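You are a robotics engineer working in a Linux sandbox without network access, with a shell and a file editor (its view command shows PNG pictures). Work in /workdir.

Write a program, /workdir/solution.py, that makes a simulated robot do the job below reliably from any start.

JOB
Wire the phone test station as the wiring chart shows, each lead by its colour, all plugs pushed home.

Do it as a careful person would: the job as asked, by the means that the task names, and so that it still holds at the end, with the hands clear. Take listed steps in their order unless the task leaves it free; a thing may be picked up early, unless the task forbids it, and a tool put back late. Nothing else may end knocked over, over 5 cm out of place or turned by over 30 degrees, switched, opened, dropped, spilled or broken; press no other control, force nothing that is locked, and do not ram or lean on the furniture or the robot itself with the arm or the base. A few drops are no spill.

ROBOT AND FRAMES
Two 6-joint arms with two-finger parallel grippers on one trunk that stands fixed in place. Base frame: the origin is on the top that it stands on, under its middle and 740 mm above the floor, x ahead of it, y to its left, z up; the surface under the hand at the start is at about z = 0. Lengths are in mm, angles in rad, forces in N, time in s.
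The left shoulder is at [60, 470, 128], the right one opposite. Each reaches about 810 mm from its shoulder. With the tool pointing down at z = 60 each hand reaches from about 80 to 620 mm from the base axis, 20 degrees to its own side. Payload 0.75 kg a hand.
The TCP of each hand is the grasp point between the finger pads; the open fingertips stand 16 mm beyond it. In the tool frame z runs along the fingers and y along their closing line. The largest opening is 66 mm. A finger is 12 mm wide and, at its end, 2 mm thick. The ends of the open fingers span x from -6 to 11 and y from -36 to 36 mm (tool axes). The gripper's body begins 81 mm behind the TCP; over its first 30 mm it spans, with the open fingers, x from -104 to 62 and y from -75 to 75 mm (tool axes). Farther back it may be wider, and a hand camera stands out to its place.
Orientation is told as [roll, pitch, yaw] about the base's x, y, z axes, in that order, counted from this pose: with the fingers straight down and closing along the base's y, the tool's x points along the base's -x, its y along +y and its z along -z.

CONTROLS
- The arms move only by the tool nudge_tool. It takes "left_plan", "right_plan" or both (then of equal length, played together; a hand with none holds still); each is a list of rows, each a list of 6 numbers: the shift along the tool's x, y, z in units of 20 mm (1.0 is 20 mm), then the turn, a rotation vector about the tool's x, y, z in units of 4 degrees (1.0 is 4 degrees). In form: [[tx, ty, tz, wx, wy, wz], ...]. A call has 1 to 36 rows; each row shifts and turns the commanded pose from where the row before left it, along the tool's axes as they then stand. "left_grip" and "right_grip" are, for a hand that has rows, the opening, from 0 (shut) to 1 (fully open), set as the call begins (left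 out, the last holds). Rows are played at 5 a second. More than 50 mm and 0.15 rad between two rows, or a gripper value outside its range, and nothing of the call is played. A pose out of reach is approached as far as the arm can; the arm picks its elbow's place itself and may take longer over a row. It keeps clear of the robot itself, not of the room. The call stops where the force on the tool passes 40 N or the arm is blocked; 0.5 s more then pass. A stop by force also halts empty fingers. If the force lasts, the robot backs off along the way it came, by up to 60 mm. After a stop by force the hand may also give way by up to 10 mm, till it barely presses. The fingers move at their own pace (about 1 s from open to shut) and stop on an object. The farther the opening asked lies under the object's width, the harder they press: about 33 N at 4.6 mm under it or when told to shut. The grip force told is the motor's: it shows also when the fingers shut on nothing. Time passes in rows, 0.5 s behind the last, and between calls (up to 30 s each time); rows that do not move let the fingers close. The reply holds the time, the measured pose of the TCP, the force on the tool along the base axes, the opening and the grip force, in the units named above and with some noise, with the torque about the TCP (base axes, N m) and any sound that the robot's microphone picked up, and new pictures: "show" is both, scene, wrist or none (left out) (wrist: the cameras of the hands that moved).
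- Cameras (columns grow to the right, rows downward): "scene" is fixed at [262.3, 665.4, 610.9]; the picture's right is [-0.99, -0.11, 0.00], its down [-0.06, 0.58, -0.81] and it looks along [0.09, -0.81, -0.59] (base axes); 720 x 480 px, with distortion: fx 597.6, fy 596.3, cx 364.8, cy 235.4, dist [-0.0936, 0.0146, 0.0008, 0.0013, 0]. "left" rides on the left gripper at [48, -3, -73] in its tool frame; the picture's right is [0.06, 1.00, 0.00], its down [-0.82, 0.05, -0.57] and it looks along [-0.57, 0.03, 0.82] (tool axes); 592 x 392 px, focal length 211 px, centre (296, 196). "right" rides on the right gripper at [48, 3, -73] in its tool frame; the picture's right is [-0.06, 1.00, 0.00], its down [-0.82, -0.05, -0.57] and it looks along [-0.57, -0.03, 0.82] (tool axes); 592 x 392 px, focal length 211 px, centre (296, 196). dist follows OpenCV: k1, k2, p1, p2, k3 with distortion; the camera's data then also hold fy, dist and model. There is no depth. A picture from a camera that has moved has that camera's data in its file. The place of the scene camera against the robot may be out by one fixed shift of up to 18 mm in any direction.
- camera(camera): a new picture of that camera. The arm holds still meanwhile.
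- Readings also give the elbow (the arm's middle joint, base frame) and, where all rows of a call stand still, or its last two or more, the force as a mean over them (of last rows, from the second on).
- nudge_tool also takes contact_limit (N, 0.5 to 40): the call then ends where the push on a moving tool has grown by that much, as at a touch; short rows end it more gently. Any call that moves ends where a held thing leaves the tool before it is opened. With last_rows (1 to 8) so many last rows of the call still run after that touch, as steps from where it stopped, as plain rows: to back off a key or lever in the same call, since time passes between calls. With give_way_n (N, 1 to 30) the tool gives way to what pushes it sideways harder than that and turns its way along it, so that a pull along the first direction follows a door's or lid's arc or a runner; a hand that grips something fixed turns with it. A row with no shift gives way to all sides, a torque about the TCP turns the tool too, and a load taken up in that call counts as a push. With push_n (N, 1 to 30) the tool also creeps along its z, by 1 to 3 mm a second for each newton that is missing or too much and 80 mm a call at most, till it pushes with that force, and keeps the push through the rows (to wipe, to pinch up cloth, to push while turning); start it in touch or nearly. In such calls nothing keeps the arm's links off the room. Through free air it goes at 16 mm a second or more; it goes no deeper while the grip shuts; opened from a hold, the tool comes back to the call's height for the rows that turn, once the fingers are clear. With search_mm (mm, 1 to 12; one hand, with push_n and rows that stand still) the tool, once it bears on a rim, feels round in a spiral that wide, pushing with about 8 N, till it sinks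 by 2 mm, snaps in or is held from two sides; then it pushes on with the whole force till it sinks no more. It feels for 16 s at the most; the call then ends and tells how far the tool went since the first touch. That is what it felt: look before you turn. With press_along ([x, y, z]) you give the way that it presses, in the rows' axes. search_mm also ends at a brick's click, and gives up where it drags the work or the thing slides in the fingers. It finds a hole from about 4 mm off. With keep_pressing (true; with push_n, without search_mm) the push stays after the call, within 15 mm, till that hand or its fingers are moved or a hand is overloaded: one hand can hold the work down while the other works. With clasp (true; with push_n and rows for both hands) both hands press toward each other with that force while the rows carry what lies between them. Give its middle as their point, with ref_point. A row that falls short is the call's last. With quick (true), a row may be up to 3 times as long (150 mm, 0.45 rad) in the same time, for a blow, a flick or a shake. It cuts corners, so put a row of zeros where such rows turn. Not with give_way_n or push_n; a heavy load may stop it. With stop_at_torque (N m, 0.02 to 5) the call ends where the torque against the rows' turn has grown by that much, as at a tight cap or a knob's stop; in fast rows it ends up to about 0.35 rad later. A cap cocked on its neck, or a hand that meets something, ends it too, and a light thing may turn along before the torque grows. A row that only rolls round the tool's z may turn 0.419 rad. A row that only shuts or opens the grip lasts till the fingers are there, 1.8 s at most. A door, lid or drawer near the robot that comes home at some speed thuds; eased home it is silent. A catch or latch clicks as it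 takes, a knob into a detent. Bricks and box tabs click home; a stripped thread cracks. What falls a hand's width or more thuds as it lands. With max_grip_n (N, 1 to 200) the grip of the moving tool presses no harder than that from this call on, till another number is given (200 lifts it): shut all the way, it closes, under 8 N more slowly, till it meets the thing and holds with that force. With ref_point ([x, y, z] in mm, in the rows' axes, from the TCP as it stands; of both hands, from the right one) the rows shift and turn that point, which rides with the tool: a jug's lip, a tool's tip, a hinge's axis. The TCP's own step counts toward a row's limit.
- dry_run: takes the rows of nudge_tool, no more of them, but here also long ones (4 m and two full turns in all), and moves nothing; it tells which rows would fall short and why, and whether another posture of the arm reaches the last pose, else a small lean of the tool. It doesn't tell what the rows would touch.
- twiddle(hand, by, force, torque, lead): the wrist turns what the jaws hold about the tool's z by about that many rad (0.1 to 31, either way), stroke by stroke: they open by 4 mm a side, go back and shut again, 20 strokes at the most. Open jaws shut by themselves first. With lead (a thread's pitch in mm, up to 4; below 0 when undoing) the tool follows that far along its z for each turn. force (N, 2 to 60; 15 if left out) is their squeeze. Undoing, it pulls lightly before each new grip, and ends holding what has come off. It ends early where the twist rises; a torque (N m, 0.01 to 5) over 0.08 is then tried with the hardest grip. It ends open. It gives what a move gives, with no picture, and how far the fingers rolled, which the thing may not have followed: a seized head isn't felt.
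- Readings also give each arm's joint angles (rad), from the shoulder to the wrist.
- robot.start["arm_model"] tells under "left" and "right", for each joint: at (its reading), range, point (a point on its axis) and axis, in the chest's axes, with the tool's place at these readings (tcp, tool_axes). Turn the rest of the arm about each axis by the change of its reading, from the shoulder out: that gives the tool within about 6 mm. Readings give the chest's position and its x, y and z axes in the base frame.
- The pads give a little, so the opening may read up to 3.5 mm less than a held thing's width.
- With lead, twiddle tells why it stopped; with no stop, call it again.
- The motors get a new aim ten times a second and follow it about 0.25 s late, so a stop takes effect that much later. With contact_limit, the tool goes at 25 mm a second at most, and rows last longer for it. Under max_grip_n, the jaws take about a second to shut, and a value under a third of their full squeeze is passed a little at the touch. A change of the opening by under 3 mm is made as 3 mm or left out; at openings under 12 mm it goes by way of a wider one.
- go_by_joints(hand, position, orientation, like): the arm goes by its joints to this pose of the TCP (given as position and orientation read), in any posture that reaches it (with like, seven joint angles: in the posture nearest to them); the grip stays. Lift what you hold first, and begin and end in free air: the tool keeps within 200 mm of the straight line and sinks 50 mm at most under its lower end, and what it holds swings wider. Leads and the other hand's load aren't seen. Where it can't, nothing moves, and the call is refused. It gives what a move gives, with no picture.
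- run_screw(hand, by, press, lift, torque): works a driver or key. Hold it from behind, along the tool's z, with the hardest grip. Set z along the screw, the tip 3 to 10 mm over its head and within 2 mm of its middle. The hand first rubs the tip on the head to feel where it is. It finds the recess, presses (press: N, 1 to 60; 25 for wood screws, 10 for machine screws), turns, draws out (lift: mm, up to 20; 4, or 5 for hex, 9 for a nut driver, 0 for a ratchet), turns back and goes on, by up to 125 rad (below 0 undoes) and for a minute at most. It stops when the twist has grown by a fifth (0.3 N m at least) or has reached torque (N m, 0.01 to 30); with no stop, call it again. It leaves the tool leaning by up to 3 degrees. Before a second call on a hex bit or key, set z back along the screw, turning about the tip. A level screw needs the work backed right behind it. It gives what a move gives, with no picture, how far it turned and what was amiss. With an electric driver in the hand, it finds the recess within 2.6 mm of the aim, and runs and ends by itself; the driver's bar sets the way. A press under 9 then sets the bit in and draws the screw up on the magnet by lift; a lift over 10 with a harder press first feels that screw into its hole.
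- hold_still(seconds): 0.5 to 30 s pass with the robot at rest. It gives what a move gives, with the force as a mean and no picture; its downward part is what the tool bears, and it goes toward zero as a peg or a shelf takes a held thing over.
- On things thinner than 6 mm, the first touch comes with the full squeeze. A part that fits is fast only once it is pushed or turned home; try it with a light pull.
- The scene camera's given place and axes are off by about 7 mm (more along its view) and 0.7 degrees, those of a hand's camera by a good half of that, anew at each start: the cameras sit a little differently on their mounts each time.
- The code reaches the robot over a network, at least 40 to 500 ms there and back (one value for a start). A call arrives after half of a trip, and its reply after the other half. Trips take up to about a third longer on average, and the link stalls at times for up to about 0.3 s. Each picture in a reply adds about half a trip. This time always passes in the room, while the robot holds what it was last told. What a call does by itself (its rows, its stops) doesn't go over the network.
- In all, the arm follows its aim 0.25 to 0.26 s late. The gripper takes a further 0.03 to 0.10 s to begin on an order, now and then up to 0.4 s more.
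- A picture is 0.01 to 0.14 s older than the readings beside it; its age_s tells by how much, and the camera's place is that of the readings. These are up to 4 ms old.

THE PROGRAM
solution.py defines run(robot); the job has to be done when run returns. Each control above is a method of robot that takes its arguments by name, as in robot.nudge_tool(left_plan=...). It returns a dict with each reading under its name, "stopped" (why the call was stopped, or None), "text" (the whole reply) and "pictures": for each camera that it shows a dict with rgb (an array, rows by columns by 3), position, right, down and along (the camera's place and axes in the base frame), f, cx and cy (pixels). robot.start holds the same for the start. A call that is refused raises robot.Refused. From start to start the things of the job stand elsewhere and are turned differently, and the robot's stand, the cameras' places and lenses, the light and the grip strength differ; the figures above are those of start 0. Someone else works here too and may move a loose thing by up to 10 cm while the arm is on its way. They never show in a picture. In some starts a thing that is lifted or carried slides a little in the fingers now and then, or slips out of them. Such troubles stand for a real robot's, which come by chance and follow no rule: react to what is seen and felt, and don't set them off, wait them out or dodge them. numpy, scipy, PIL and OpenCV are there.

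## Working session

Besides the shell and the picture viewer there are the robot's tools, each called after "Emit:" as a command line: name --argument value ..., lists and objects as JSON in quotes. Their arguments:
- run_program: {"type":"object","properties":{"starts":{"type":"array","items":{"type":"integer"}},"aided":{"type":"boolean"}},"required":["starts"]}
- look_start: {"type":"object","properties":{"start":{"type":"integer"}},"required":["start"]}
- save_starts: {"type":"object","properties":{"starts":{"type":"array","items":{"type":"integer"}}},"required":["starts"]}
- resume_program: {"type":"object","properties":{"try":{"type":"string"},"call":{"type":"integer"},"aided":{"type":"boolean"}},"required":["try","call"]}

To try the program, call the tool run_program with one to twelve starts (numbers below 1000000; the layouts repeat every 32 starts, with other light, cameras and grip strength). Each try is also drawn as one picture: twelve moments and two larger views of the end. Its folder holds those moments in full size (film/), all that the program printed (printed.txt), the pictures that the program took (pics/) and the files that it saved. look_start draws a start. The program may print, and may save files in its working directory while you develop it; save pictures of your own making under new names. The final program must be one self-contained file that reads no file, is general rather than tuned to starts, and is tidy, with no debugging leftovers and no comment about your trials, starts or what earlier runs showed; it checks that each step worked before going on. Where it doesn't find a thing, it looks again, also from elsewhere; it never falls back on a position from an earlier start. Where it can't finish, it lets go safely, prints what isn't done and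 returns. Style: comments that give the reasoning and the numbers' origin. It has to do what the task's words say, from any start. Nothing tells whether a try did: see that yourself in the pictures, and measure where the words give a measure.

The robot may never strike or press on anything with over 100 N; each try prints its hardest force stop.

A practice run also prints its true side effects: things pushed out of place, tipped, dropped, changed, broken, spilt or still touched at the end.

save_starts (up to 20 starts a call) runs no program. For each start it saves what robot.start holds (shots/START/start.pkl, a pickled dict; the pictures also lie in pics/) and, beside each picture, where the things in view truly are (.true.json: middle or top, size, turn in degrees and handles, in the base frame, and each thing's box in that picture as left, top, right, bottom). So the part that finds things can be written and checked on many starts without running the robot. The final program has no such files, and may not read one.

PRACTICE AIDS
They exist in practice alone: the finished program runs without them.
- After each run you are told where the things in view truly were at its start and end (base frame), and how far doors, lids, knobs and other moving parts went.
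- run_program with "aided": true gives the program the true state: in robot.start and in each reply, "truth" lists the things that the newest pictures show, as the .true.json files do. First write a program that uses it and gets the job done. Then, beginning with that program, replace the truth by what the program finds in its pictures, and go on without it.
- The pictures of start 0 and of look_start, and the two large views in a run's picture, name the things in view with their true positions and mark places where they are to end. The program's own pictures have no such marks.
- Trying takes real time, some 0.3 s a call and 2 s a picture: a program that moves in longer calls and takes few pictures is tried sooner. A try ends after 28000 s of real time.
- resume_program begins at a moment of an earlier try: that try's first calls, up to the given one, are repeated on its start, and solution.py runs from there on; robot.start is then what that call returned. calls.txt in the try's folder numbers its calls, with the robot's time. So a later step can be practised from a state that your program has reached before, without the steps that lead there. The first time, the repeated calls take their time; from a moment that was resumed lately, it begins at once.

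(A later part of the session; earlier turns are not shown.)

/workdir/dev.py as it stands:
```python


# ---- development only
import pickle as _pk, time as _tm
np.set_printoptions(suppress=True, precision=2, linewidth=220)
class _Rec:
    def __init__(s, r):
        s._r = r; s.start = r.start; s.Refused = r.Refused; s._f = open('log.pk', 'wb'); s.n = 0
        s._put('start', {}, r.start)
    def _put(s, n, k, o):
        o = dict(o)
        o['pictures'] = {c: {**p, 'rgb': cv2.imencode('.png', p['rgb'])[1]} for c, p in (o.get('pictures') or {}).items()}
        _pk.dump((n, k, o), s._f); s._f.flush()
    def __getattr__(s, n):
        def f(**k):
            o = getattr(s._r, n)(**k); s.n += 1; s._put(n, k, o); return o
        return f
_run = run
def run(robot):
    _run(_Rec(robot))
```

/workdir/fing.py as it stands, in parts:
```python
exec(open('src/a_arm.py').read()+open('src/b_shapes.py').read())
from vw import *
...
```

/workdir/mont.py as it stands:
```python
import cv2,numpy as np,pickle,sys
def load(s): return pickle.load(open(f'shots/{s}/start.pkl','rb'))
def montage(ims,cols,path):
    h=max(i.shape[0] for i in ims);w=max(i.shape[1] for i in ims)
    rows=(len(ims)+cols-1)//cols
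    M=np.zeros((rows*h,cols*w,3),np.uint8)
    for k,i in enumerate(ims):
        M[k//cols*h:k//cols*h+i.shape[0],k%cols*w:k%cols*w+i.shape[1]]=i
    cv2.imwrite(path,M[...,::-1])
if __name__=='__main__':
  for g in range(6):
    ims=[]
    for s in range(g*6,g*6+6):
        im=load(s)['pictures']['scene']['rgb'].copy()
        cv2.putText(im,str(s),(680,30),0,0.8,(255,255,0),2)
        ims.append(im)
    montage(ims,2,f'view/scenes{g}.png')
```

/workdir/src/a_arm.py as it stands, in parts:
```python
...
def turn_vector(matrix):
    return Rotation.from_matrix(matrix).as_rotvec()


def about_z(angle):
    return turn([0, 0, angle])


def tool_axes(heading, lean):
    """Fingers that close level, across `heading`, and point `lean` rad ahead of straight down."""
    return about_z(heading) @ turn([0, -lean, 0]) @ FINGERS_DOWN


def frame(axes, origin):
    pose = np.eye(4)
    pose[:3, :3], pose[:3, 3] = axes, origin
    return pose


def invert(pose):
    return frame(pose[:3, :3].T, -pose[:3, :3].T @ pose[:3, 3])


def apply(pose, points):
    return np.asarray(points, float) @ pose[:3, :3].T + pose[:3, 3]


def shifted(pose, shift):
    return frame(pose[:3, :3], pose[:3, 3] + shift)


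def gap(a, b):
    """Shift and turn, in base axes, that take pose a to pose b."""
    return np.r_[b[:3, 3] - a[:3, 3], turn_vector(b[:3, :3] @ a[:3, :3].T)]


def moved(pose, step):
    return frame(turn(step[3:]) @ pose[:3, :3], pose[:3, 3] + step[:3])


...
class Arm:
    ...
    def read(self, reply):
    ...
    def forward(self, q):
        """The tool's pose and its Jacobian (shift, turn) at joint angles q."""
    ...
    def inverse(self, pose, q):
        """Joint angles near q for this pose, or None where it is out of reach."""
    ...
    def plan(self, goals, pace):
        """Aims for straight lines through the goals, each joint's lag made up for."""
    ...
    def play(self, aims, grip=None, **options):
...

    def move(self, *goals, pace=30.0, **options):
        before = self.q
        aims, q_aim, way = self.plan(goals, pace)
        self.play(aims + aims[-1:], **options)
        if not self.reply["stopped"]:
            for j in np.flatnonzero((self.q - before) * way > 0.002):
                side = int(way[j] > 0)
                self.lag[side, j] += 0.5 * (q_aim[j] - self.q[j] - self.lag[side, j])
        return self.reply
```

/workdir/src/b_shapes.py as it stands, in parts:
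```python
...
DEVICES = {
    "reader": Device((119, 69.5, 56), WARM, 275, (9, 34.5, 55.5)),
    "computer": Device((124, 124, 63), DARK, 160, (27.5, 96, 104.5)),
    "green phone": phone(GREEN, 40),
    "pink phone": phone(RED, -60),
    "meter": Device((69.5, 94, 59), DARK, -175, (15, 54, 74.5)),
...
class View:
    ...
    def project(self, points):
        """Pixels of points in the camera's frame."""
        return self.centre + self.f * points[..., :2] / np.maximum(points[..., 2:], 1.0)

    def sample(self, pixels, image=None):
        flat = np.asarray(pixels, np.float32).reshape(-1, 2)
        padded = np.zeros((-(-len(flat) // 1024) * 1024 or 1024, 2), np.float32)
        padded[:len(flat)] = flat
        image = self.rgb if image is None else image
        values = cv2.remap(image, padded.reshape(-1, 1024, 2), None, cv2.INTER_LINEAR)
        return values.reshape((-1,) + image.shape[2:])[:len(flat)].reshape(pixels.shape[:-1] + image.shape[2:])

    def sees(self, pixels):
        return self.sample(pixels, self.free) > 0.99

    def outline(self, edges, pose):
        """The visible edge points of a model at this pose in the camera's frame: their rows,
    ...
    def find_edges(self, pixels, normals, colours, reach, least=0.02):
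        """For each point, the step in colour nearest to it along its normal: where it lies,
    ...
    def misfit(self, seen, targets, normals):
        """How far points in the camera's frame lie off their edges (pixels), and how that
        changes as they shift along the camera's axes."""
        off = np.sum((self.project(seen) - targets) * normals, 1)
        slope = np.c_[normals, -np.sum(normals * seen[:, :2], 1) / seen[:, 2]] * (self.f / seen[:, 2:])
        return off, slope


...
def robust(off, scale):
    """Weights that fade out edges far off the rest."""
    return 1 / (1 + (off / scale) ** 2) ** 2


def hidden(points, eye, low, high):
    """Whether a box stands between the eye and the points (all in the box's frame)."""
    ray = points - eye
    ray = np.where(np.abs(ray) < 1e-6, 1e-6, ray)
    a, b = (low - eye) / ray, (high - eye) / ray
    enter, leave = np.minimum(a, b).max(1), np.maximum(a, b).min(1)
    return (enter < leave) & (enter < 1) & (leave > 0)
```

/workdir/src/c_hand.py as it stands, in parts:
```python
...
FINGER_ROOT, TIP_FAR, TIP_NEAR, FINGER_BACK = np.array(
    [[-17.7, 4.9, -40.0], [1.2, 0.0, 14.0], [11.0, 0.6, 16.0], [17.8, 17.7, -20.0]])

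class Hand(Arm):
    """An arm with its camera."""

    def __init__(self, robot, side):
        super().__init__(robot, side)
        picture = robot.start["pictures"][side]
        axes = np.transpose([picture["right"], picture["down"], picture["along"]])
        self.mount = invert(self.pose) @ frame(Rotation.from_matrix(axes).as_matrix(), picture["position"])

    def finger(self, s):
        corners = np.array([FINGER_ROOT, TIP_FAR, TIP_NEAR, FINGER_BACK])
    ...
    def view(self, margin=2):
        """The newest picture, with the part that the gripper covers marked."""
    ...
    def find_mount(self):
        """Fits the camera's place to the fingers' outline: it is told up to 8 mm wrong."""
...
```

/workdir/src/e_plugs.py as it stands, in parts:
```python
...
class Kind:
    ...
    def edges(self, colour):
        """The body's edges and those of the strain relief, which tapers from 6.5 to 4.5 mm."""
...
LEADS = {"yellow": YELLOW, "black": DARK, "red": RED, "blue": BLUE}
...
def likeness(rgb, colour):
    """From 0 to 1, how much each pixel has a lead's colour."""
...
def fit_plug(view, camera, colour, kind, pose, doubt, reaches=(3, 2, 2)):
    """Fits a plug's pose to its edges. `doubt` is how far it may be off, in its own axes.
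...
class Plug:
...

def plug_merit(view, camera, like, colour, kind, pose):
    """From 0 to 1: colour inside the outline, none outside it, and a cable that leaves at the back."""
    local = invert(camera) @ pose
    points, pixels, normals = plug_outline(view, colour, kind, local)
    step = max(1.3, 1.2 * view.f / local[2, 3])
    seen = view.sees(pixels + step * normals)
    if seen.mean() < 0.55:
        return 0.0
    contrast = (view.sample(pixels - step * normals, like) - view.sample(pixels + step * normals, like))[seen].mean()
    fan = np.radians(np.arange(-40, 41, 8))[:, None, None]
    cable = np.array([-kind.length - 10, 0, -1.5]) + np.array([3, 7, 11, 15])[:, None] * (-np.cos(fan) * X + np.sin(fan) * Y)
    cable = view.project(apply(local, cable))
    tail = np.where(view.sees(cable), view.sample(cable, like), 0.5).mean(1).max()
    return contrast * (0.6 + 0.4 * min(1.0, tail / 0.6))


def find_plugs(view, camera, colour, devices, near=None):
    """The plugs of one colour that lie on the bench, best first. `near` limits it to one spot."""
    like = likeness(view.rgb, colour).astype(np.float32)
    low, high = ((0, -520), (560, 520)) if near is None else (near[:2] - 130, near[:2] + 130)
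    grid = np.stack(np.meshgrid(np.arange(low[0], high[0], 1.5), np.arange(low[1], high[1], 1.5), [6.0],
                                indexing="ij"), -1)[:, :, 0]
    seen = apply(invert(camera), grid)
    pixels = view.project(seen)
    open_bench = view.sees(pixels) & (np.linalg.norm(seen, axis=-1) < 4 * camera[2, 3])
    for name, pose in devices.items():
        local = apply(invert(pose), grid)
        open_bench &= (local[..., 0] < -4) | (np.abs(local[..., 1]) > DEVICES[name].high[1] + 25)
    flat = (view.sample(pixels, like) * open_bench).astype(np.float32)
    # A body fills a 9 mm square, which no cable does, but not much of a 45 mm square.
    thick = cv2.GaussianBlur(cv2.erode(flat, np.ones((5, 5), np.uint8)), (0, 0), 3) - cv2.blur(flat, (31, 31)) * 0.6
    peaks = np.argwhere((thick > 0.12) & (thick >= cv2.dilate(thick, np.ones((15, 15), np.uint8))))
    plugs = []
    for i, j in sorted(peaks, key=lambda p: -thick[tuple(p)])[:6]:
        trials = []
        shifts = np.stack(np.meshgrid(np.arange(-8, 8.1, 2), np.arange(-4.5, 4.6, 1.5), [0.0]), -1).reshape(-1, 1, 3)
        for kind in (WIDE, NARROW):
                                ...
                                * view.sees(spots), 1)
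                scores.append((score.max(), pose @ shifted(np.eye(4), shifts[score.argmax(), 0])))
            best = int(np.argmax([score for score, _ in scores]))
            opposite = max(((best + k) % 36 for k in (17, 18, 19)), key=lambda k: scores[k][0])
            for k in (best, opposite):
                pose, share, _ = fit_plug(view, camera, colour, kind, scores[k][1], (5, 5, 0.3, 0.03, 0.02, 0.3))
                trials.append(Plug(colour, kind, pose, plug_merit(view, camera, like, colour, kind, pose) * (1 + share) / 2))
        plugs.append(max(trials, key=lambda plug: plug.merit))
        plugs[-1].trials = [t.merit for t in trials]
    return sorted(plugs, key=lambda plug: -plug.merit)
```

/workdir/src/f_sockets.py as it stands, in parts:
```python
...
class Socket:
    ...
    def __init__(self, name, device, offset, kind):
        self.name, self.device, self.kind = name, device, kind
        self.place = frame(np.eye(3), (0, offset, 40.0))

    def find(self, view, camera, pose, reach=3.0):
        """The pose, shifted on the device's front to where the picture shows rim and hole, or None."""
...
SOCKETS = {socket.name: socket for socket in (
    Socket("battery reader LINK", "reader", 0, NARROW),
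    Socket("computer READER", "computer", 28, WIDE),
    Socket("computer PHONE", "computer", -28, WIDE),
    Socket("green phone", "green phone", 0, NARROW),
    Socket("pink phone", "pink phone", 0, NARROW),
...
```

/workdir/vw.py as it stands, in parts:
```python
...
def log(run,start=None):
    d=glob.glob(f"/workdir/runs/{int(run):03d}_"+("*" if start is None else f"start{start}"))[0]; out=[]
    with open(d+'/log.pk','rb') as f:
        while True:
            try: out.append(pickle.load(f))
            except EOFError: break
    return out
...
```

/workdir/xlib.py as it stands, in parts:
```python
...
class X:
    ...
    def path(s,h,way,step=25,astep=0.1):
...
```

View /workdir/view/a.png

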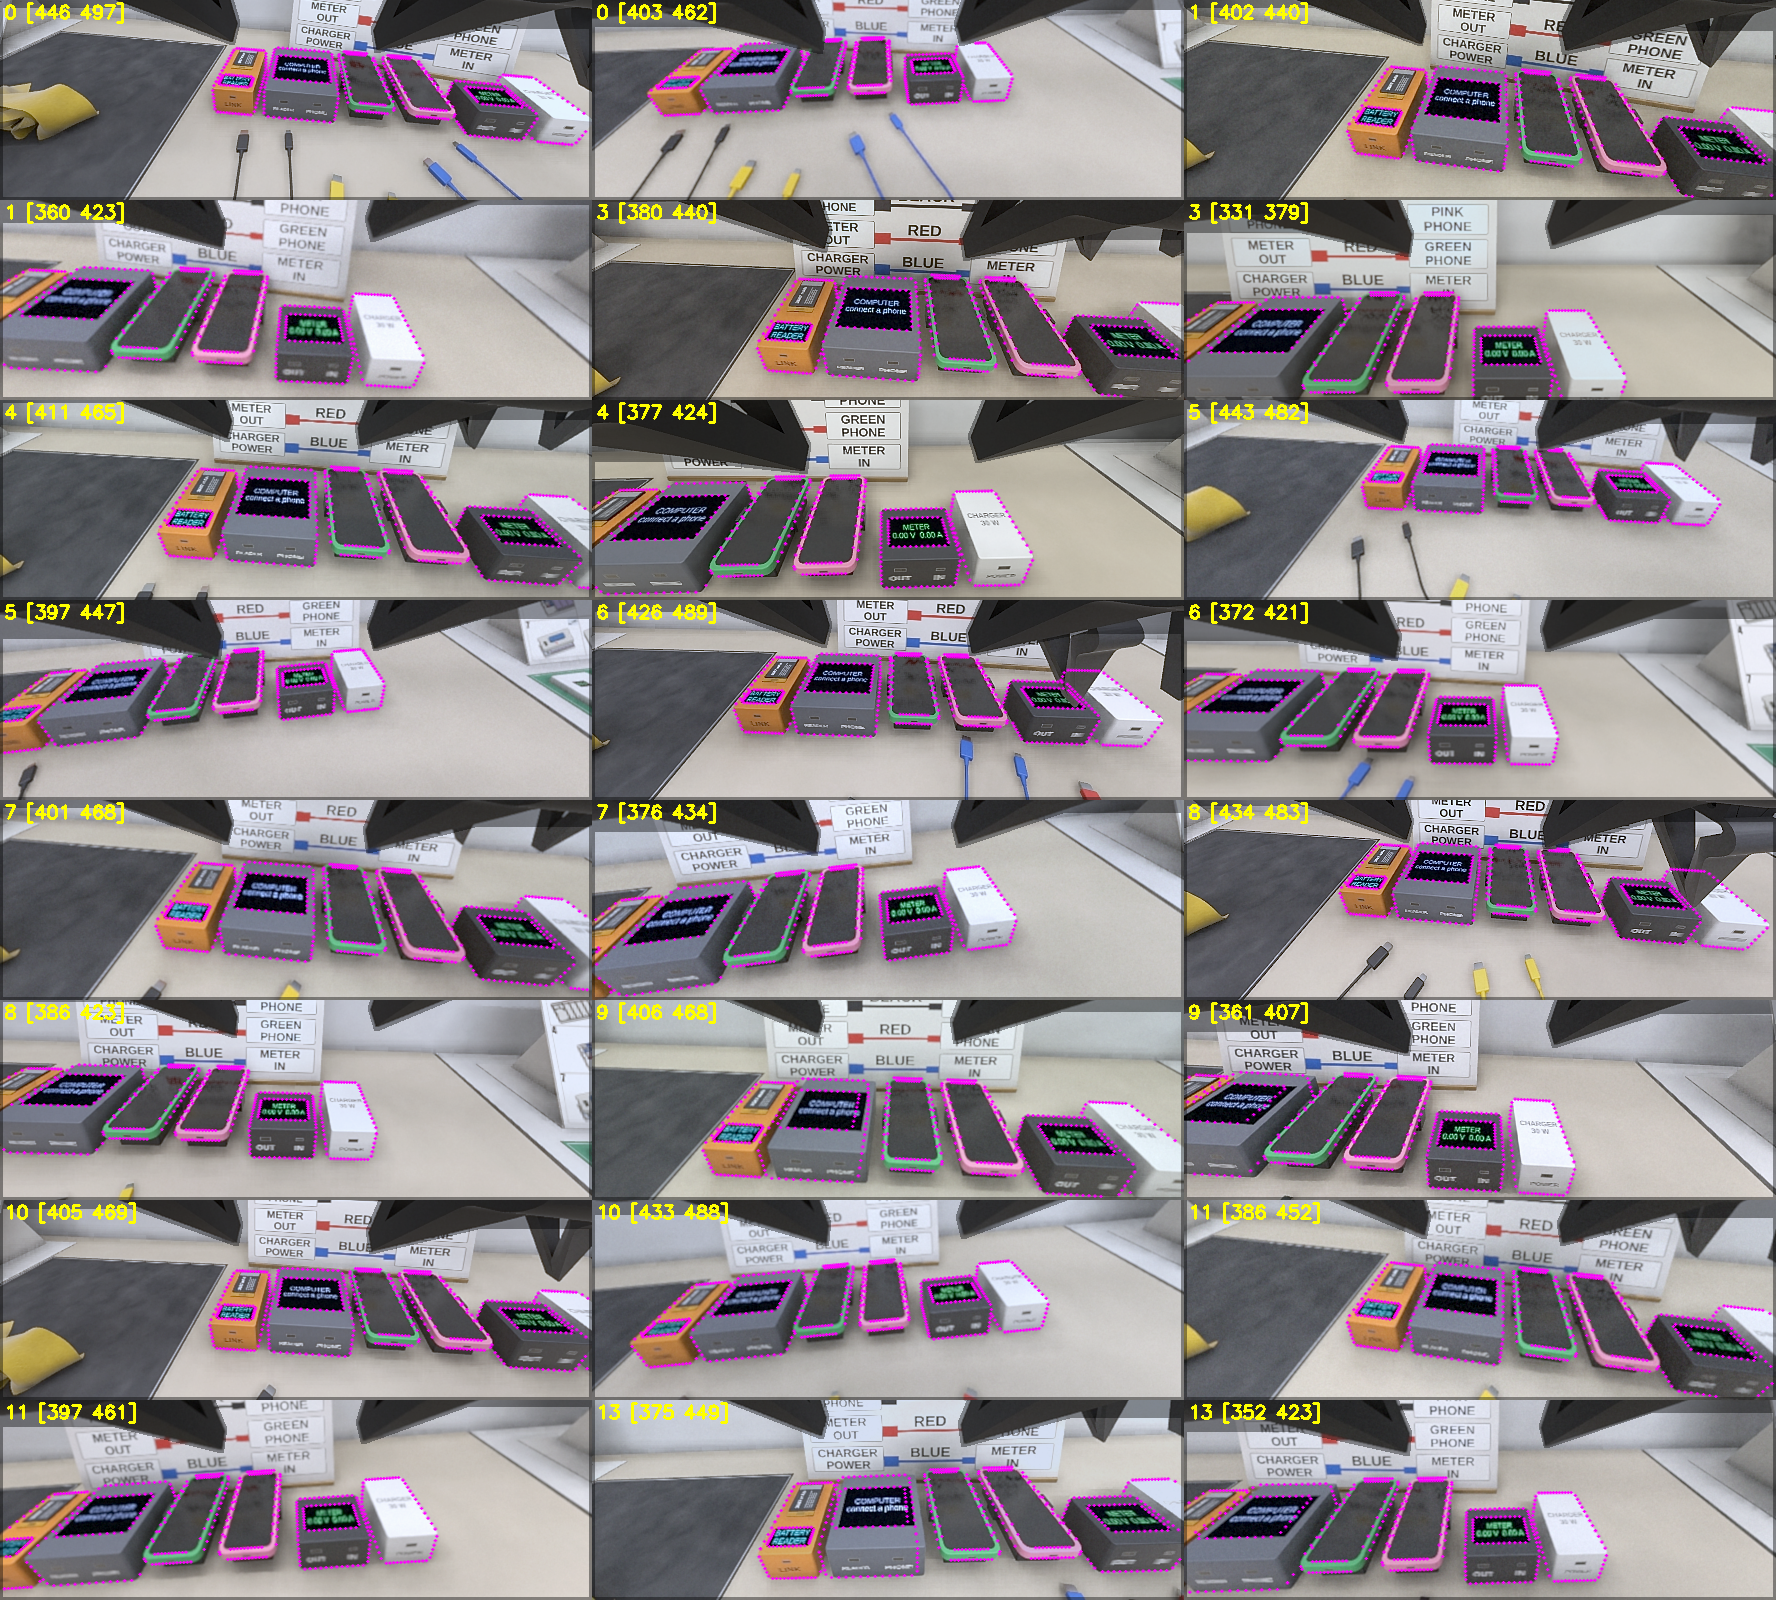

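```bash
cd /workdir
cat > src/d_world.py <<'E'


# ---------------------------------------------------------------- the map

class World:
    """Where the station stands and how far each hand truly is from its readings.

    One Kalman filter holds both. Its state: the station's x, y and heading, then for each arm
    six joint offsets and a rest of shift and turn that changes as the arm moves.
    """

    OFFSETS = np.radians([0.7, 0.7, 0.7, 3.0, 3.0, 3.0])
    REST = np.r_[3.0, 3.0, 3.0, np.radians([0.7, 0.7, 0.7])]

    def __init__(self, hands):
        self.first = {hand.side: 3 + 12 * k for k, hand in enumerate(hands)}
        self.state = np.r_[400.0, np.zeros(26)]
        self.spread = np.diag(np.r_[150.0, 150.0, 0.2, np.tile(np.r_[self.OFFSETS, self.REST], 2)] ** 2)
        self.last = {hand.side: hand.pose for hand in hands}

    @property
    def station(self):
        return frame(about_z(self.state[2]), (*self.state[:2], 0))

    def devices(self):
        return {name: self.station @ shifted(np.eye(4), Y * device.place) for name, device in DEVICES.items()}

    def tool(self, hand):
        """The tool's true pose."""
        errors = self.state[self.first[hand.side]:][:12]
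        return moved(hand.forward(hand.q + errors[:6])[0], errors[6:])

    def camera(self, hand):
        return self.tool(hand) @ hand.mount

    def reading(self, hand, pose, q):
        """The joint readings near q at which the tool truly has this pose, or None."""
        errors = self.state[self.first[hand.side]:][:12]
        q = hand.inverse(moved(pose, -errors[6:]), q + errors[:6])
        return None if q is None else q - errors[:6]

    def catch_up(self, hand):
        """The farther the arm has gone, the less is known about the rest of its error."""
        step = gap(self.last[hand.side], hand.pose)
        self.last[hand.side] = hand.pose
        doubt = 1 - np.exp(-(np.linalg.norm(step[:3]) + 200 * np.linalg.norm(step[3:]) + 3) / 400)
        rest = self.first[hand.side] + 6 + np.arange(6)
        keep = np.ones(len(self.state))
        keep[rest] = np.sqrt(1 - doubt)
        self.state = self.state * keep
        self.spread = self.spread * np.outer(keep, keep)
        self.spread[rest, rest] += doubt * self.REST ** 2

    def match(self, view, camera, poses, reach):
        """The devices' visible edge points (in the station's frame), where the picture has an
        edge near each, its normal, and whether there was one."""
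        parts = []
        for name, pose in poses.items():
            rows, points, pixels, normals = view.outline(DEVICES[name].edges, invert(camera) @ pose)
            clear = view.sees(pixels)
            for other in poses:
                if other != name:
                    into = invert(poses[other])
                    clear &= ~hidden(apply(into @ pose, points), apply(into, camera[:3, 3]),
                                     DEVICES[other].low - 1, DEVICES[other].high + 1)
            parts.append(np.c_[points + Y * DEVICES[name].place, pixels, normals, DEVICES[name].edges[rows, 10:13]][clear])
        points, pixels, normals, colours = np.split(np.vstack(parts), [3, 5, 7], axis=1)
        targets, found = view.find_edges(pixels, normals, colours, reach)
        return points, targets, normals, found

    def rough_places(self, view, camera):
        """Slides each device's outline over the bench and takes the best-fitting row of them."""
        into = invert(camera)
        xs, ys = np.arange(240, 580, 4.0), np.arange(-560, 560, 4.0)
        soft = cv2.GaussianBlur(view.rgb, (0, 0), 1.2)
        scores = {}
        for name, device in DEVICES.items():
            score = np.zeros((len(xs), len(ys)), np.float32)
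            # The outline changes with the view, so it is drawn anew for each tile of places.
            for i in range(0, len(xs), 17):
                for j in range(0, len(ys), 14):
                    grid = np.stack(np.meshgrid(xs[i:i + 17], ys[j:j + 14], [0.0], indexing="ij"), -1)[:, :, 0]
                    if abs(grid[..., 1].mean() - device.place) > 260:
                        continue
                    rows, points, _, normals = view.outline(device.edges[::2], into @ frame(np.eye(3), grid.mean((0, 1))))
                    pixels = view.project(apply(into, grid[:, :, None] + points))
                    step = view.sample(pixels - 2 * normals, soft) - view.sample(pixels + 2 * normals, soft)
                    step = np.sum(step * device.edges[::2][rows, 10:13], -1)
                    score[i:i + 17, j:j + 14] = np.sum(np.clip(step / 0.2, -1, 1) * view.sees(pixels), -1) / max(len(rows), 1)
            scores[name] = score
        names = list(DEVICES)
        window = np.ones((13, 13), np.uint8)      # a device is within 24 mm of where its neighbour says
        gaps = [int(round((DEVICES[a].place - DEVICES[b].place) / 4)) for a, b in zip(names, names[1:])]
        totals = [scores[names[0]]]
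        for name, cells in zip(names[1:], gaps):
            totals.append(scores[name] + np.roll(cv2.dilate(totals[-1], window), -cells, 1))
        allowed, places = np.ones_like(totals[0]), {}
        for name, total, cells in zip(names[::-1], totals[::-1], gaps[::-1] + [0]):
            i, j = np.unravel_index(np.where(allowed > 0, total, -9).argmax(), total.shape)
            if scores[name][i, j] > 0.2:
                places[name] = frame(np.eye(3), (xs[i], ys[j], 0))
            allowed = np.zeros_like(total)
            allowed[i, j] = 1
            allowed = np.roll(cv2.dilate(allowed, window), cells, 1)
        return places

    def equations(self, hand, view, spots, targets, normals):
        """The misfit of points of the station and its slope against the state."""
        tool = self.tool(hand)
        camera, spots = tool @ hand.mount, apply(self.station, spots)
        off, slope = view.misfit(apply(invert(camera), spots), targets, normals)
        slope = slope @ camera[:3, :3].T
        full, h = np.zeros((len(off), len(self.state))), self.first[hand.side]
        full[:, :2], full[:, 2] = slope[:, :2], np.cross(spots - self.station[:3, 3], slope)[:, 2]
        full[:, h + 6:h + 12] = -np.c_[slope, np.cross(spots - tool[:3, 3], slope)]
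        full[:, h:h + 6] = full[:, h + 6:h + 12] @ hand.forward(hand.q + self.state[h:h + 6])[1]
        return off, full

    def observe(self, hand, view, reaches=(6, 4, 3, 2, 2), rough=None, least=0.5):
        """Updates the map from a picture, if at least that share of the edges then fits.
        `rough` is a first match that doesn't rest on the map."""
        self.catch_up(hand)
        before, known = self.state, np.linalg.inv(self.spread)
        for reach in reaches:
            points, targets, normals, found = rough or self.match(view, self.camera(hand), self.devices(), reach)
            for scale in ((1e3, 1e3, 30, 12, reach) if rough else (reach, reach / 2)):
                off, slope = self.equations(hand, view, points, targets, normals)
                # Neighbouring points share their errors, so each counts as good to a pixel only.
                weights = found * robust(off, scale)
                information = known + slope.T * weights @ slope
                self.state = self.state + np.linalg.solve(information, known @ (before - self.state) - slope.T * weights @ off)
            rough = None
        fitting = np.sum(found & (np.abs(off) < 1.0))
        self.fit = fitting, len(off)
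        if fitting < max(15, least * len(off)):
            self.state = before
            return False
        self.spread = np.linalg.inv(information)
        return True

    def survey(self, hand, view):
        """Finds the station in a picture whose pose may be several degrees off."""
        for pitch, yaw in ((0, 0), (0, 1), (0, -1), (1, 0), (-1, 0), (1, 1), (-1, -1), (1, -1), (-1, 1)):
            camera = moved(self.camera(hand), np.r_[0, 0, 0, 0, 0.07 * pitch, 0.12 * yaw])
            places = self.rough_places(view, camera)
            if len(places) >= 3 and self.observe(hand, view, (6, 8, 6, 5, 4, 3, 2, 2),
                                                 self.match(view, camera, places, 6), 0.7):
                return True
        return False
E
cat > off.py <<'E'
import glob
exec(''.join(open(f).read() for f in sorted(glob.glob('/workdir/src/[a-y]_*.py'))))
from vw import log,pic,up,lab,crop,montage,load
import time
np.set_printoptions(suppress=True,precision=2,linewidth=220)
class Fake:
    def __init__(s,o): s.start=o
def dec(o):
    o=dict(o);o['pictures']={c:{**p,'rgb':cv2.imdecode(p['rgb'],1)} for c,p in o['pictures'].items()};return o
def base(view,z): return cv2.resize(np.uint8(np.clip(view.rgb,0,1.4)**.7*200*(0.6+0.4*view.free[...,None])),None,fx=z,fy=z,interpolation=cv2.INTER_CUBIC)
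def draw(W,hand,view,z=2,im=None):
    im=base(view,z);p=W.match(view,W.camera(hand),W.devices(),2)[0]
    for u in view.project(apply(invert(W.camera(hand))@W.station,p)): dot(im,u,z)
    return im
def dot(im,u,z,c=(255,0,255),r=1.0): cv2.circle(im,tuple(int(v) for v in np.round(((u+.5)*z-.5)*16)),int(16*r),c,-1,cv2.LINE_AA,4)
class Replay:
    """plays a logged run back to the program, whatever it asks for"""
    Refused=RuntimeError
    def __init__(s,L): s.L=L;s.n=0;s.start=dec(L[0][2])
    def __getattr__(s,name):
        def f(**k):
            s.n+=1
            if s.n>=len(s.L): raise StopIteration
            assert s.L[s.n][0]==name,(s.n,name,s.L[s.n][0])
            o=s.L[s.n][2]
            return dec(o) if o.get('pictures') else o
        return f
def deg(g): return np.r_[g[:3], np.degrees(g[3:])]
E
cat > t2.py <<'E'
from off import *
ims=[]
for st in [0,1,3,4,5,6,7,8,9,10,11,13]:
  L=log(11,st);r=Fake(dec(L[0][2]));Hs=[Hand(r,h) for h in ['left','right']];W=World(Hs);o=f'{st}'
  tr={t['name']:t for t in L[0][2]['truth']};E=[]
  for H,i0 in zip(Hs,[1,7]):
    H.read(dec(L[i0][2]));m=H.find_mount()
    H.read(dec(L[i0+3][2]));v=H.view();ok=W.survey(H,v);a=W.fit
    o+=f' | {int(ok)} {a[0]/a[1]:.2f}/{a[1]}'
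    H.read(dec(L[i0+2][2]));v=H.view();sh=W.observe(H,v);a=W.fit;o+=f' {a[0]/a[1]:.2f}/{a[1]}'
  for H,i0 in zip(Hs,[1,7]):
   for i in (2,1,0):
    H.read(dec(L[i0+i][2]));v=H.view();W.observe(H,v)
    for c in LEADS:
        for p in find_plugs(v,W.camera(H),c,W.devices()):
            cen=apply(p.pose,(-12.5,0,0))[:2];t=tr[f'{p.kind.name} {c} plug'];e=np.r_[cen-t['centre'][:2],(np.degrees(p.heading)-t['yaw']+90)%360-180]
            good=np.linalg.norm(e)<20
            if good and p.merit>.5: E.append((t['name'],e))
            elif good or p.merit>.42: o+=f"\n     {'low' if good else 'FALSE'} {i0+i} {t['name']} {p.merit:.2f} {cen.round()} {e.round()} d={np.linalg.norm(p.middle-W.camera(H)[:3,3]):.0f}"
  s=W.state;print(o,'\n  ',s[:2].round(),np.degrees(s[2]).round(1),len({n for n,e in E}),np.mean([e for n,e in E],0),np.std([e for n,e in E],0))
E
time python3 t2.py
```

```text
0 | 1 0.88/497 0.85/320 | 1 0.84/460 0.84/295
     low 2 wide blue plug 0.00 [375. -85.] [ 0. -3. -4.] d=405 
   [443. -39.] -0.1 8 [-0.43  1.1   0.1 ] [0.98 1.27 1.78]
1 | 1 0.90/440 0.86/314 | 1 0.84/423 0.86/309 
   [338.   8.] 0.2 6 [-4.63 -1.78 -0.16] [0.7  1.18 0.92]
3 | 1 0.86/441 0.84/307 | 1 0.87/379 0.94/328 
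   [340.   8.] 0.4 7 [-3.29 -2.62  0.12] [1.5  1.1  0.78]
4 | 1 0.87/466 0.86/337 | 1 0.88/424 0.94/285
     FALSE 1 narrow red plug 0.54 [506. 349.] [224. 590.   5.] d=472 
   [339.  12.] 0.4 7 [-4.44  0.76  0.4 ] [1.7  1.01 0.72]
5 | 1 0.90/480 0.86/322 | 1 0.88/447 0.92/261
     FALSE 3 wide yellow plug 0.50 [418. 533.] [ 95. 397. -92.] d=502 
   [443.   8.] -0.5 6 [-0.37 -0.7  -0.45] [1.04 1.42 0.73]
6 | 1 0.85/489 0.92/364 | 1 0.87/421 0.91/251 
   [391.  57.] 0.0 7 [-2.32 -3.38 -0.39] [0.61 1.02 1.01]
7 | 1 0.86/469 0.84/334 | 1 0.85/434 0.93/320
     FALSE 3 narrow yellow plug 0.52 [294. 138.] [32. 62.  1.] d=273
     FALSE 1 narrow red plug 0.52 [512. 349.] [347. 549. -24.] d=473 
   [341.  11.] 0.2 7 [-2.91  0.77  0.32] [1.18 1.34 1.21]
8 | 1 0.88/481 0.96/359 | 1 0.90/422 0.90/325 
   [387.  54.] 0.0 7 [-5.59 -6.39  0.45] [0.78 1.6  1.3 ]
9 | 1 0.90/471 0.90/388 | 1 0.91/412 0.96/279 
   [344.  60.] 0.2 7 [ 0.4  -0.4  -0.12] [0.97 1.01 1.11]
10 | 1 0.84/469 0.86/288 | 1 0.86/487 0.85/368
     FALSE 9 narrow red plug 0.51 [ 310. -187.] [44. 66.  1.] d=273
     FALSE 8 narrow black plug 0.84 [325. 185.] [33. 66.  3.] d=447 
   [396. -34.] 1.0 7 [2.94 3.56 1.22] [2.33 1.21 1.08]
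11 | 1 0.86/450 0.87/336 | 1 0.83/462 0.88/335
     FALSE 3 narrow red plug 0.49 [482. 357.] [253. 586.  22.] d=403
     FALSE 1 narrow red plug 0.54 [514. 351.] [285. 580.  17.] d=472 
   [344.  12.] 0.5 6 [0.48 1.86 0.7 ] [1.24 0.8  1.09]
13 | 1 0.87/456 0.85/332 | 1 0.88/423 0.90/324
     FALSE 3 narrow red plug 0.46 [481. 355.] [225. 593.  46.] d=402 
   [339.  11.] 0.5 7 [-4.43  0.12  1.21] [1.7  1.21 1.04]
real	0m59.007s
user	0m54.114s
sys	0m1.414s
```

```bash
cd /workdir && python3 - <<'E'
p='src/e_plugs.py';s=open(p).read()
a=s.index('def find_plugs');b=s.index('    flat = (view.sample')
s=s[:a]+'''def find_plugs(view, camera, colour, devices):
    """The plugs of one colour that lie on the bench within 330 mm of the camera, best first."""
    like = likeness(view.rgb, colour).astype(np.float32)
    eye, span = camera[:3, 3], min(300, 2.6 * camera[2, 3])
    steps = np.arange(-span, span, 1.5)
    grid = np.stack(np.meshgrid(eye[0] + steps, eye[1] + steps, [6.0], indexing="ij"), -1)[:, :, 0]
    seen = apply(invert(camera), grid)
    pixels = view.project(seen)
    open_bench = view.sees(pixels) & (np.linalg.norm(seen, axis=-1) < 330)
    for name, pose in devices.items():
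        open_bench[open_bench] = ~hidden(apply(invert(pose), grid[open_bench]), apply(invert(pose), eye),
                                         DEVICES[name].low * [1, 1, 0] - 3, DEVICES[name].high + 3)
'''+s[b:]
s=s.replace("        plugs[-1].trials = [t.merit for t in trials]\n","")
open(p,'w').write(s)

p='src/a_arm.py';s=open(p).read()
a=s.index('    def move(self')
s=s[:a]+'''    def move(self, *goals, pace=30.0, free=True, **options):
        """Goes through the goals. Where nothing is in the way, the lags are learnt."""
        before = self.q
        aims, q_aim, way = self.plan(goals, pace)
        self.play(aims + aims[-1:], **options)
        if free and not self.reply["stopped"]:
            if np.abs(q_aim - self.q).max() > 0.06:
                # The robot has cut a row short, and aims where the arm now is.
                self.aim = self.forward(self.q + self.lag.mean(0) + way * (self.lag[1] - self.lag[0]) / 2)[0]
                return self.reply
            for j in np.flatnonzero((self.q - before) * way > 0.002):
                side = int(way[j] > 0)
                self.lag[side, j] += 0.5 * (q_aim[j] - self.q[j] - self.lag[side, j])
        return self.reply
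'''
open(p,'w').write(s)
p='src/f_sockets.py';s=open(p).read()
s=s.replace('self.place = frame(np.eye(3), (0, offset, 40.0))','self.place = frame(np.eye(3), (0, DEVICES[device].place + offset, 40.0))')
open(p,'w').write(s)
E
python3 - <<'E'
import sys;sys.path.insert(0,'/workdir')
import os;os.chdir('/workdir')
from off import *
d=load(2)
for s in ['left','right']:
    H=Hand(Fake(d),s);print(H.limits.T,H.q,H.points,H.axes,sep='\n')
E
```

```text
[[-3.05 -1.82  0.03 -3.05 -1.83 -3.05]
 [ 3.05  1.22  3.11  3.05  2.2   3.05]]
[ 0.67 -0.04  1.59  0.    1.61  0.66]
[[ 59.8 470.   79.9]
 [ 59.8 470.  127.9]
 [ 97.5 440.3 430. ]
 [254.5 316.4 432.7]
 [333.  254.5 434. ]
 [331.3 255.7 329.3]]
[[ 0.    0.   -1.  ]
 [ 0.62  0.79  0.  ]
 [ 0.62  0.79  0.  ]
 [-0.78  0.62 -0.01]
 [ 0.62  0.79 -0.  ]
 [ 0.02 -0.01  1.  ]]
[[-3.05 -1.82  0.03 -3.05 -1.83 -3.05]
 [ 3.05  1.22  3.11  3.05  2.2   3.05]]
[ 1.07  0.4   0.84 -0.    1.93  1.06]
[[  59.8 -470.    79.9]
 [  59.8 -470.   127.9]
 [ 142.3 -320.2  381.5]
 [ 233.6 -154.5  446.3]
 [ 279.3  -71.6  478.7]
 [ 278.4  -73.7  374. ]]
[[ 0.    0.    1.  ]
 [-0.88  0.48  0.  ]
 [-0.88  0.48  0.  ]
 [ 0.46  0.83  0.32]
 [-0.88  0.48 -0.  ]
 [-0.01 -0.02 -1.  ]]
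```

```bash
cd /workdir && cat > src/g_job.py <<'E'


# ---------------------------------------------------------------- the job

# The wiring chart: each lead's wide and narrow end.
WIRING = {"yellow": ("computer READER", "battery reader LINK"),
          "blue": ("charger POWER", "meter IN"),
          "red": ("meter OUT", "green phone"),
          "black": ("computer PHONE", "pink phone")}

LEANS = (0.5, 0.6, 0.7, 0.38, 0.25, 0.1, -0.1)       # best first


class Setback(Exception):
    """A step didn't work; the hand is free to try again."""


def along(distance):
    return shifted(np.eye(4), X * distance)


def heading_of(tool):
    return np.arctan2(-tool[0, 1], tool[1, 1])


def note(*words):
    print(*words)


class Job:
    def __init__(self, robot):
        self.robot = robot
        self.hands = [Hand(robot, side) for side in ("left", "right")]
        self.world = World(self.hands)
        self.busy = None        # the hand that is out over the bench
        self.seen = {}          # (colour, kind): the plug as last seen lying on the bench
        self.home = {}          # socket: the colour of the plug that is in it

    # ------------------------------------------------------------ moving

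    def posture(self, hand, pose, q=None):
        """The joint readings for a true pose of the tool, or None where the arm can't well take it."""
        wrist, shoulder = apply(pose, (0, 0, -200)), hand.points[1]
        # Upper arm and forearm are 606 mm together; the trunk is a pole of 45 mm radius at the origin.
        reach = wrist[:2] - shoulder[:2]
        nearest = shoulder[:2] + reach * np.clip(-shoulder[:2] @ reach / (reach @ reach), 0, 1)
        if not 150 < np.linalg.norm(wrist - shoulder) < 585 or np.linalg.norm(nearest) < 110:
            return None
        if q is None:
            bearing = np.arctan2(reach[1], reach[0])
            roll = (heading_of(pose) - bearing + np.pi) % (2 * np.pi) - np.pi
            q = np.array([-hand.sign * bearing, 0.2, 1.5, 0, 1.3, hand.sign * roll])
        q = self.world.reading(hand, pose, q)
        if q is None or np.any(q < hand.limits[:, 0] + 0.08) or np.any(q > hand.limits[:, 1] - 0.08) or q[4] < 0.2:
            return None
        return q

    def clear(self, pose, opening):
        """Whether the gripper keeps off the devices and the trunk."""
        points = apply(pose, gripper_points(opening))
        for name, place in self.world.devices().items():
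            local = apply(invert(place), points)
            if np.all((local > DEVICES[name].low - 2) & (local < DEVICES[name].high + 2), 1).any():
                return False
        return np.linalg.norm(points[:, :2], axis=1).min() > 70

    def passable(self, hand, poses):
        pose, q = self.world.tool(hand), hand.q
        for goal in poses:
            step = gap(pose, goal)
            count = int(max(np.linalg.norm(step[:3]) / 60, np.linalg.norm(step[3:]) / 0.3)) + 1
            for k in range(1, count + 1):
                q = self.world.reading(hand, moved(pose, step * k / count), q)
                if q is None or np.any(q < hand.limits[:, 0] + 0.03) or np.any(q > hand.limits[:, 1] - 0.03) or q[4] < 0.1:
                    return False
            pose = goal
        return True

    def go(self, hand, *poses, **options):
        """Moves the tool straight through true poses."""
        if not self.passable(hand, poses):
            raise Setback("the arm can't get there")
        goals, q = [], hand.q
        for pose in poses:
            q = self.world.reading(hand, pose, q)
            goals.append(hand.forward(q)[0])
        hand.move(*goals, **options)
        if hand.reply["stopped"]:
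            raise Setback(hand.reply["stopped"])

    def travel(self, hand, goal, height=110.0, **options):
        """Up, over and down to a pose, turning the way round that the wrist allows."""
        self.call(hand)
        here = self.world.tool(hand)
        ends = [shifted(pose, Z * max(0, height - pose[2, 3])) for pose in (here, goal)]
        spin = (heading_of(goal) - heading_of(here) + np.pi) % (2 * np.pi) - np.pi
        middle = (ends[0][:3, 3] + ends[1][:3, 3]) / 2
        routes = [[]] + [[frame(tool_axes(heading_of(here) + total / 2, 0.15), spot)]
                         for spot in (middle, self.parked(hand)[:3, 3] - Y * hand.sign * 150)
                         for total in (spin, spin - np.sign(spin) * 2 * np.pi)]
        for route in routes:
            poses = [ends[0], *route, ends[1], goal]
            if self.passable(hand, poses):
                return self.go(hand, *poses, **options)
        raise Setback("the arm can't get there")

    def parked(self, hand):
        return frame(tool_axes(0, 0.1), (270, 340 * hand.sign, 200))

    def call(self, hand):
        """Makes room for a hand: the other one goes to its own side."""
        other, self.busy = self.busy, None
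        if other not in (None, hand):
            self.travel(other, self.parked(other), pace=45)
        self.busy = hand

    # ------------------------------------------------------------ looking

    def look(self, hand):
        if hand.side not in (hand.reply.get("pictures") or {}):
            hand.read(self.robot.camera(camera=hand.side))
        view = hand.view()
        self.world.observe(hand, view)
        return view

    def survey(self):
        """Each hand finds its camera's mount over the bare bench, and then the station."""
        for hand in self.hands[::-1]:
            for x, y in ((190, 170), (170, 100), (220, 260)):
                self.travel(hand, frame(tool_axes(0, -0.35), (x, y * hand.sign, 175)), pace=45, grip=66, show="wrist")
                if hand.find_mount() > 0.6:
                    break
            for x, y, z, lean in ((260, 130, 290, 0.55), (300, 80, 300, 0.45), (220, 160, 300, 0.6)):
                self.travel(hand, frame(tool_axes(0, lean), (x, y * hand.sign, z)), pace=45, show="wrist")
                if self.world.survey(hand, hand.view()):
                    break
            else:
                raise Setback("the station isn't to be seen")

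    def socket_pose(self, socket):
        return self.world.station @ socket.place

    def loose_plugs(self, hand, view, colour):
        """The plugs of a colour in this picture, less those that stick in their sockets."""
        camera, plugs = self.world.camera(hand), []
        for plug in find_plugs(view, camera, colour, self.world.devices()):
            ray = (plug.middle - camera[:3, 3]) / np.linalg.norm(plug.middle - camera[:3, 3])
            seated = [apply(self.socket_pose(socket), (-12, 0, 0)) for socket in self.home if self.home[socket] == colour]
            if plug.merit > 0.45 and all(np.linalg.norm(np.cross(spot - camera[:3, 3], ray)) > 16 for spot in seated):
                plugs.append(plug)
        return plugs

    def remember(self, hand, view):
        for colour in WIRING:
            if list(self.home.values()).count(colour) < 2:
                for plug in self.loose_plugs(hand, view, colour)[::-1]:
                    self.seen[colour, plug.kind] = plug

    def locate(self, colour, kind, near):
        """Looks over the bench, from `near` outward, till the plug has been seen."""
        front = self.world.state[0]
        spots = [np.array([x, y, 165.0]) for x in np.arange(front - 45, 60, -100) for y in (-330, -200, -70, 70, 200, 330)]
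        spots.sort(key=lambda spot: np.linalg.norm((spot[:2] - near[:2]) * [1.5, 1]))
        for spot in spots:
            if (colour, kind) in self.seen:
                break
            for hand in sorted(self.hands, key=lambda hand: -spot[1] * hand.sign - 100 * (hand is self.busy)):
                poses = [frame(tool_axes(0, lean), spot + X * (0.1 - lean) * 160) for lean in (0.1, -0.2)]
                poses = [pose for pose in poses if self.posture(hand, pose) is not None and self.clear(pose, 66)]
                if poses:
                    self.travel(hand, poses[0], pace=45, grip=66, show="wrist")
                    self.remember(hand, self.look(hand))
                    break
        if (colour, kind) not in self.seen:
            raise Setback("the plug isn't to be seen")
        return self.seen[colour, kind]

    # ------------------------------------------------------------ picking up

    def grip_pose(self, plug, lean, height=0.0):
        """The lowest corner of the fingertips stands beside the body, 15 mm behind its front."""
        axes = tool_axes(plug.heading, lean)
        spot = np.r_[apply(plug.pose, (-15, 0, 0))[:2], plug.middle[2] - plug.kind.height / 2 + height]
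        return frame(axes, spot - axes @ (TIP_NEAR * [1, 0, 1]))

    def can_hold(self, hand, plug, lean, heights=(0, 60)):
        poses = [self.grip_pose(plug, lean, height) for height in heights]
        return all(self.posture(hand, pose) is not None and self.clear(pose, plug.kind.width + 14) for pose in poses)

    def choose(self, plug, socket):
        """A hand and a lean for picking the plug up, and the bench spot where it has to be laid
        down for the other hand, if this one can't take it to its socket."""
        seated = Plug(plug.colour, plug.kind, self.socket_pose(socket), 1)
        hands = sorted(self.hands, key=lambda hand: -seated.middle[1] * hand.sign)
        for hand in hands:
            for lean in LEANS[:5]:
                if self.can_hold(hand, plug, lean) and self.can_hold(hand, seated, lean, (0, 30)):
                    return hand, lean, None
        for hand in hands:
            for lean in LEANS:
                if self.can_hold(hand, plug, lean):
                    for spot in self.free_spots(plug, hands[0]):
                        if self.can_hold(hand, spot, lean) and self.can_hold(hands[0], spot, LEANS[0]):
                            return hand, lean, spot
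        raise Setback("no hand can take the plug where it lies")

    def free_spots(self, plug, hand):
        front = self.world.state[0]
        return [Plug(plug.colour, plug.kind, frame(about_z(0), (x, y * hand.sign, plug.kind.height / 2)), 1)
                for y in (0, -30, -60, 30) for x in (300, 270, 330, 240) if x < front - 30]

    def pick(self, hand, plug, lean):
        """Takes the plug from the bench. Returns its pose in the tool's frame, or None if it
        wasn't where it had been seen."""
        key, opening = (plug.colour, plug.kind), plug.kind.width + 14
        self.travel(hand, self.grip_pose(plug, lean, 55), pace=40, grip=66, show="wrist")
        view = self.look(hand)
        del self.seen[key]
        for found in self.loose_plugs(hand, view, plug.colour)[::-1]:
            self.seen[plug.colour, found.kind] = found
        if key not in self.seen or np.linalg.norm(gap(plug.pose, self.seen[key].pose) * [1, 1, 1, 0, 0, 80]) > 25:
            return None
        plug = self.seen.pop(key)
        for _ in range(3):
            self.go(hand, self.grip_pose(plug, lean, 15), pace=15, grip=opening, show="wrist")
            view = self.look(hand)
            pose, share, visible = fit_plug(view, self.world.camera(hand), *key, plug.pose, (3, 3, 1.5, 0.05, 0.05, 0.05), (6, 4, 3, 2))
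            note("   close", self.robot.n, round(share, 2), round(visible, 2), gap(plug.pose, pose)[:3], pose[2, 3], np.degrees(turn_vector(about_z(-plug.heading) @ pose[:3, :3])))
            if share < 0.5:
                raise Setback("the plug isn't between the fingers")
            plug.pose = pose
            if abs(apply(invert(self.world.tool(hand)), plug.middle)[1]) < 3:
                break
        grip = self.grip_pose(plug, lean)
        self.go(hand, shifted(grip, -1.5 * Z), pace=8, free=False)
        high = self.world.tool(hand)[2, 3] - grip[2, 3]
        if high > 1.5:
            hand.play([shifted(hand.aim, -Z * min(high + 1, 5))] * 2)
        note("   down", gap(grip, self.world.tool(hand))[:3], high)
        hand.play([hand.aim] * 5, grip=0)
        held = invert(grip) @ plug.level()
        held[:3, 3] += grip[:3, :3].T @ gap(self.world.tool(hand), grip)[:3] * [1, 0, 1]
        self.check_grip(hand, plug.kind)
        return held

    def check_grip(self, hand, kind):
        # The pads give by up to 3.5 mm.
        if not kind.width - 4 < hand.opening < kind.width + 0.8:
            raise Setback(f"the fingers are {hand.opening} mm apart, which isn't the plug's width")

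    def refit(self, hand, view, plug, held):
        """Where the plug sits in the fingers now; it may have slid."""
        self.check_grip(hand, plug.kind)
        pose, share, visible = fit_plug(view, hand.mount, plug.colour, plug.kind, held, (4, 0.5, 2, 0.01, 0.06, 0.01), (6, 4, 3, 2, 2))
        note("   held", self.robot.n, round(share, 2), round(visible, 2), gap(np.eye(4), invert(held) @ pose) * [1, 1, 1, 57, 57, 57], hand.opening)
        return pose if share > 0.6 else held

    def let_go(self, hand, opening):
        hand.play([hand.aim] * 3, grip=opening)
        here = self.world.tool(hand)
        self.go(hand, shifted(here, 25 * Z - 10 * here[:3, 2]), pace=15)

    def lay_down(self, hand, held, spot):
        goal = spot.pose @ invert(held)
        self.travel(hand, shifted(goal, 15 * Z), 90)
        self.go(hand, goal, pace=8, free=False)
        self.let_go(hand, spot.kind.width + 14)
        self.seen[spot.colour, spot.kind] = spot

    # ------------------------------------------------------------ plugging in

    def insert(self, hand, plug, held, socket):
        nose = plug.kind.nose
        for attempt in range(4):
            mouth = self.socket_pose(socket)
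            for distance in (35, 15) if attempt == 0 else (17,):
                goal = mouth @ along(-nose - distance) @ invert(held)
                if distance == 35:
                    self.travel(hand, goal, 90, show="wrist")
                else:
                    self.go(hand, goal, pace=10, show="wrist")
                view = self.look(hand)
                held = self.refit(hand, view, plug, held)
                mouth = socket.find(view, self.world.camera(hand), self.socket_pose(socket))
                note("   socket", round(socket.score, 2), self.world.fit, None if mouth is None else gap(self.socket_pose(socket), mouth)[:3])
                if mouth is None:
                    mouth = self.socket_pose(socket)
            for distance in (5, 2.5):
                self.go(hand, mouth @ along(-nose - distance) @ invert(held), pace=5, free=False)
                off = apply(invert(mouth) @ self.world.tool(hand) @ held, (nose, 0, 0))
                note("   nose", off)
            reply = hand.play([hand.aim] * 3, push_n=26, search_mm=4, press_along=held[:3, 0].tolist())
            off = gap(np.eye(4), invert(mouth) @ self.world.tool(hand) @ held)
            note("   push", self.robot.n, off * [1, 1, 1, 57, 57, 57], reply.get("heard"), reply.get(f"the {hand.side} tool went since the first touch"), reply["stopped"][:80])
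            if "snap" in reply.get("heard", ""):
                self.home[socket] = plug.colour
                self.let_go(hand, plug.kind.width + 14)
                return
        raise Setback("the plug doesn't go in")

    def connect(self, colour, socket):
        near = self.socket_pose(socket)[:3, 3] - 100 * X
        for _ in range(6):
            plug = self.locate(colour, socket.kind, near)
            near = plug.middle
            hand, lean, spot = self.choose(plug, socket)
            note(self.robot.n, colour, socket.name, plug.middle.round(), np.degrees(plug.heading).round(), round(plug.merit, 2), hand.side, lean, spot and spot.middle)
            held = self.pick(hand, plug, lean)
            if held is None:
                continue
            if spot:
                self.lay_down(hand, held, spot)
            else:
                return self.insert(hand, plug, held, socket)

    def run(self):
        self.survey()
        for colour, names in WIRING.items():
            for name in names:
                self.connect(colour, SOCKETS[name])
        self.call(None)
E
python3 - <<'E'
p='/workdir/src/c_hand.py';s=open(p).read()
s=s.replace('''

class Hand(Arm):''','''

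def gripper_points(opening):
    """Points on the fingers, the camera and the gripper's body, in the tool's frame."""
    finger = np.array([[11, 2, 16], [1, 2, 14], [15, 10, -2], [-8, 4, -12], [18, 18, -20], [-18, 8, -40], [30, 35, -50]])
    points = np.vstack([finger + Y * opening / 2,
                        [[72, 25, -62], [35, 25, -55], [62, 75, -81], [-20, 75, -81], [-104, 75, -81], [-104, 0, -81]]])
    return np.vstack([points, points * [1, -1, 1]])


class Hand(Arm):''')
s=s.replace('''        picture = robot.start["pictures"][side]
''','''        self.sign = 1 if side == "left" else -1
        picture = robot.start["pictures"][side]
''',1)
open(p,'w').write(s)
p='/workdir/src/e_plugs.py';s=open(p).read()
s=s.replace('''

def plug_merit''','''
    def level(self):
        return frame(about_z(self.heading), self.pose[:3, 3])


def plug_merit''')
open(p,'w').write(s)
E
cat > t2.py <<'E'
from off import *
J=Job(Fake(load(2)))
for H in J.hands:
    print(H.q)
    for hd in (-170,-120,-60,0,60,120,170):
        print(hd,J.posture(H,frame(tool_axes(np.radians(hd),.3),(280,100*H.sign,30))))
E
python3 t2.py
```

```text
[ 0.67 -0.04  1.59  0.    1.61  0.66]
-170 [ 0.91  0.48  1.59  0.28  1.22 -2.17]
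-120 [ 0.91  0.34  1.83  0.36  0.89 -1.41]
-60 [ 1.03  0.26  1.97  0.01  0.62 -0.02]
0 [ 1.16  0.34  1.83 -0.36  0.88  1.38]
60 [ 1.15  0.51  1.55 -0.25  1.27  2.29]
120 None
170 [ 0.94  0.53  1.51  0.21  1.33 -2.45]
[ 1.07  0.4   0.84 -0.    1.93  1.06]
-170 [ 0.94  0.53  1.51  0.21  1.33 -2.45]
-120 None
-60 [ 1.15  0.51  1.55 -0.25  1.27  2.29]
0 [ 1.16  0.34  1.83 -0.36  0.88  1.38]
60 [ 1.03  0.26  1.97  0.01  0.62 -0.02]
120 [ 0.91  0.34  1.83  0.36  0.89 -1.41]
170 [ 0.91  0.48  1.59  0.28  1.22 -2.17]
```

```bash
cd /workdir && cat > src/z_main.py <<'E'


def run(robot):
    Job(robot).run()
E
cat > build.sh <<'E'
cd /workdir; cat src/*.py dev.py > solution.py; python3 -c "import solution"
E
sh build.sh
```

```text
(no output)
```

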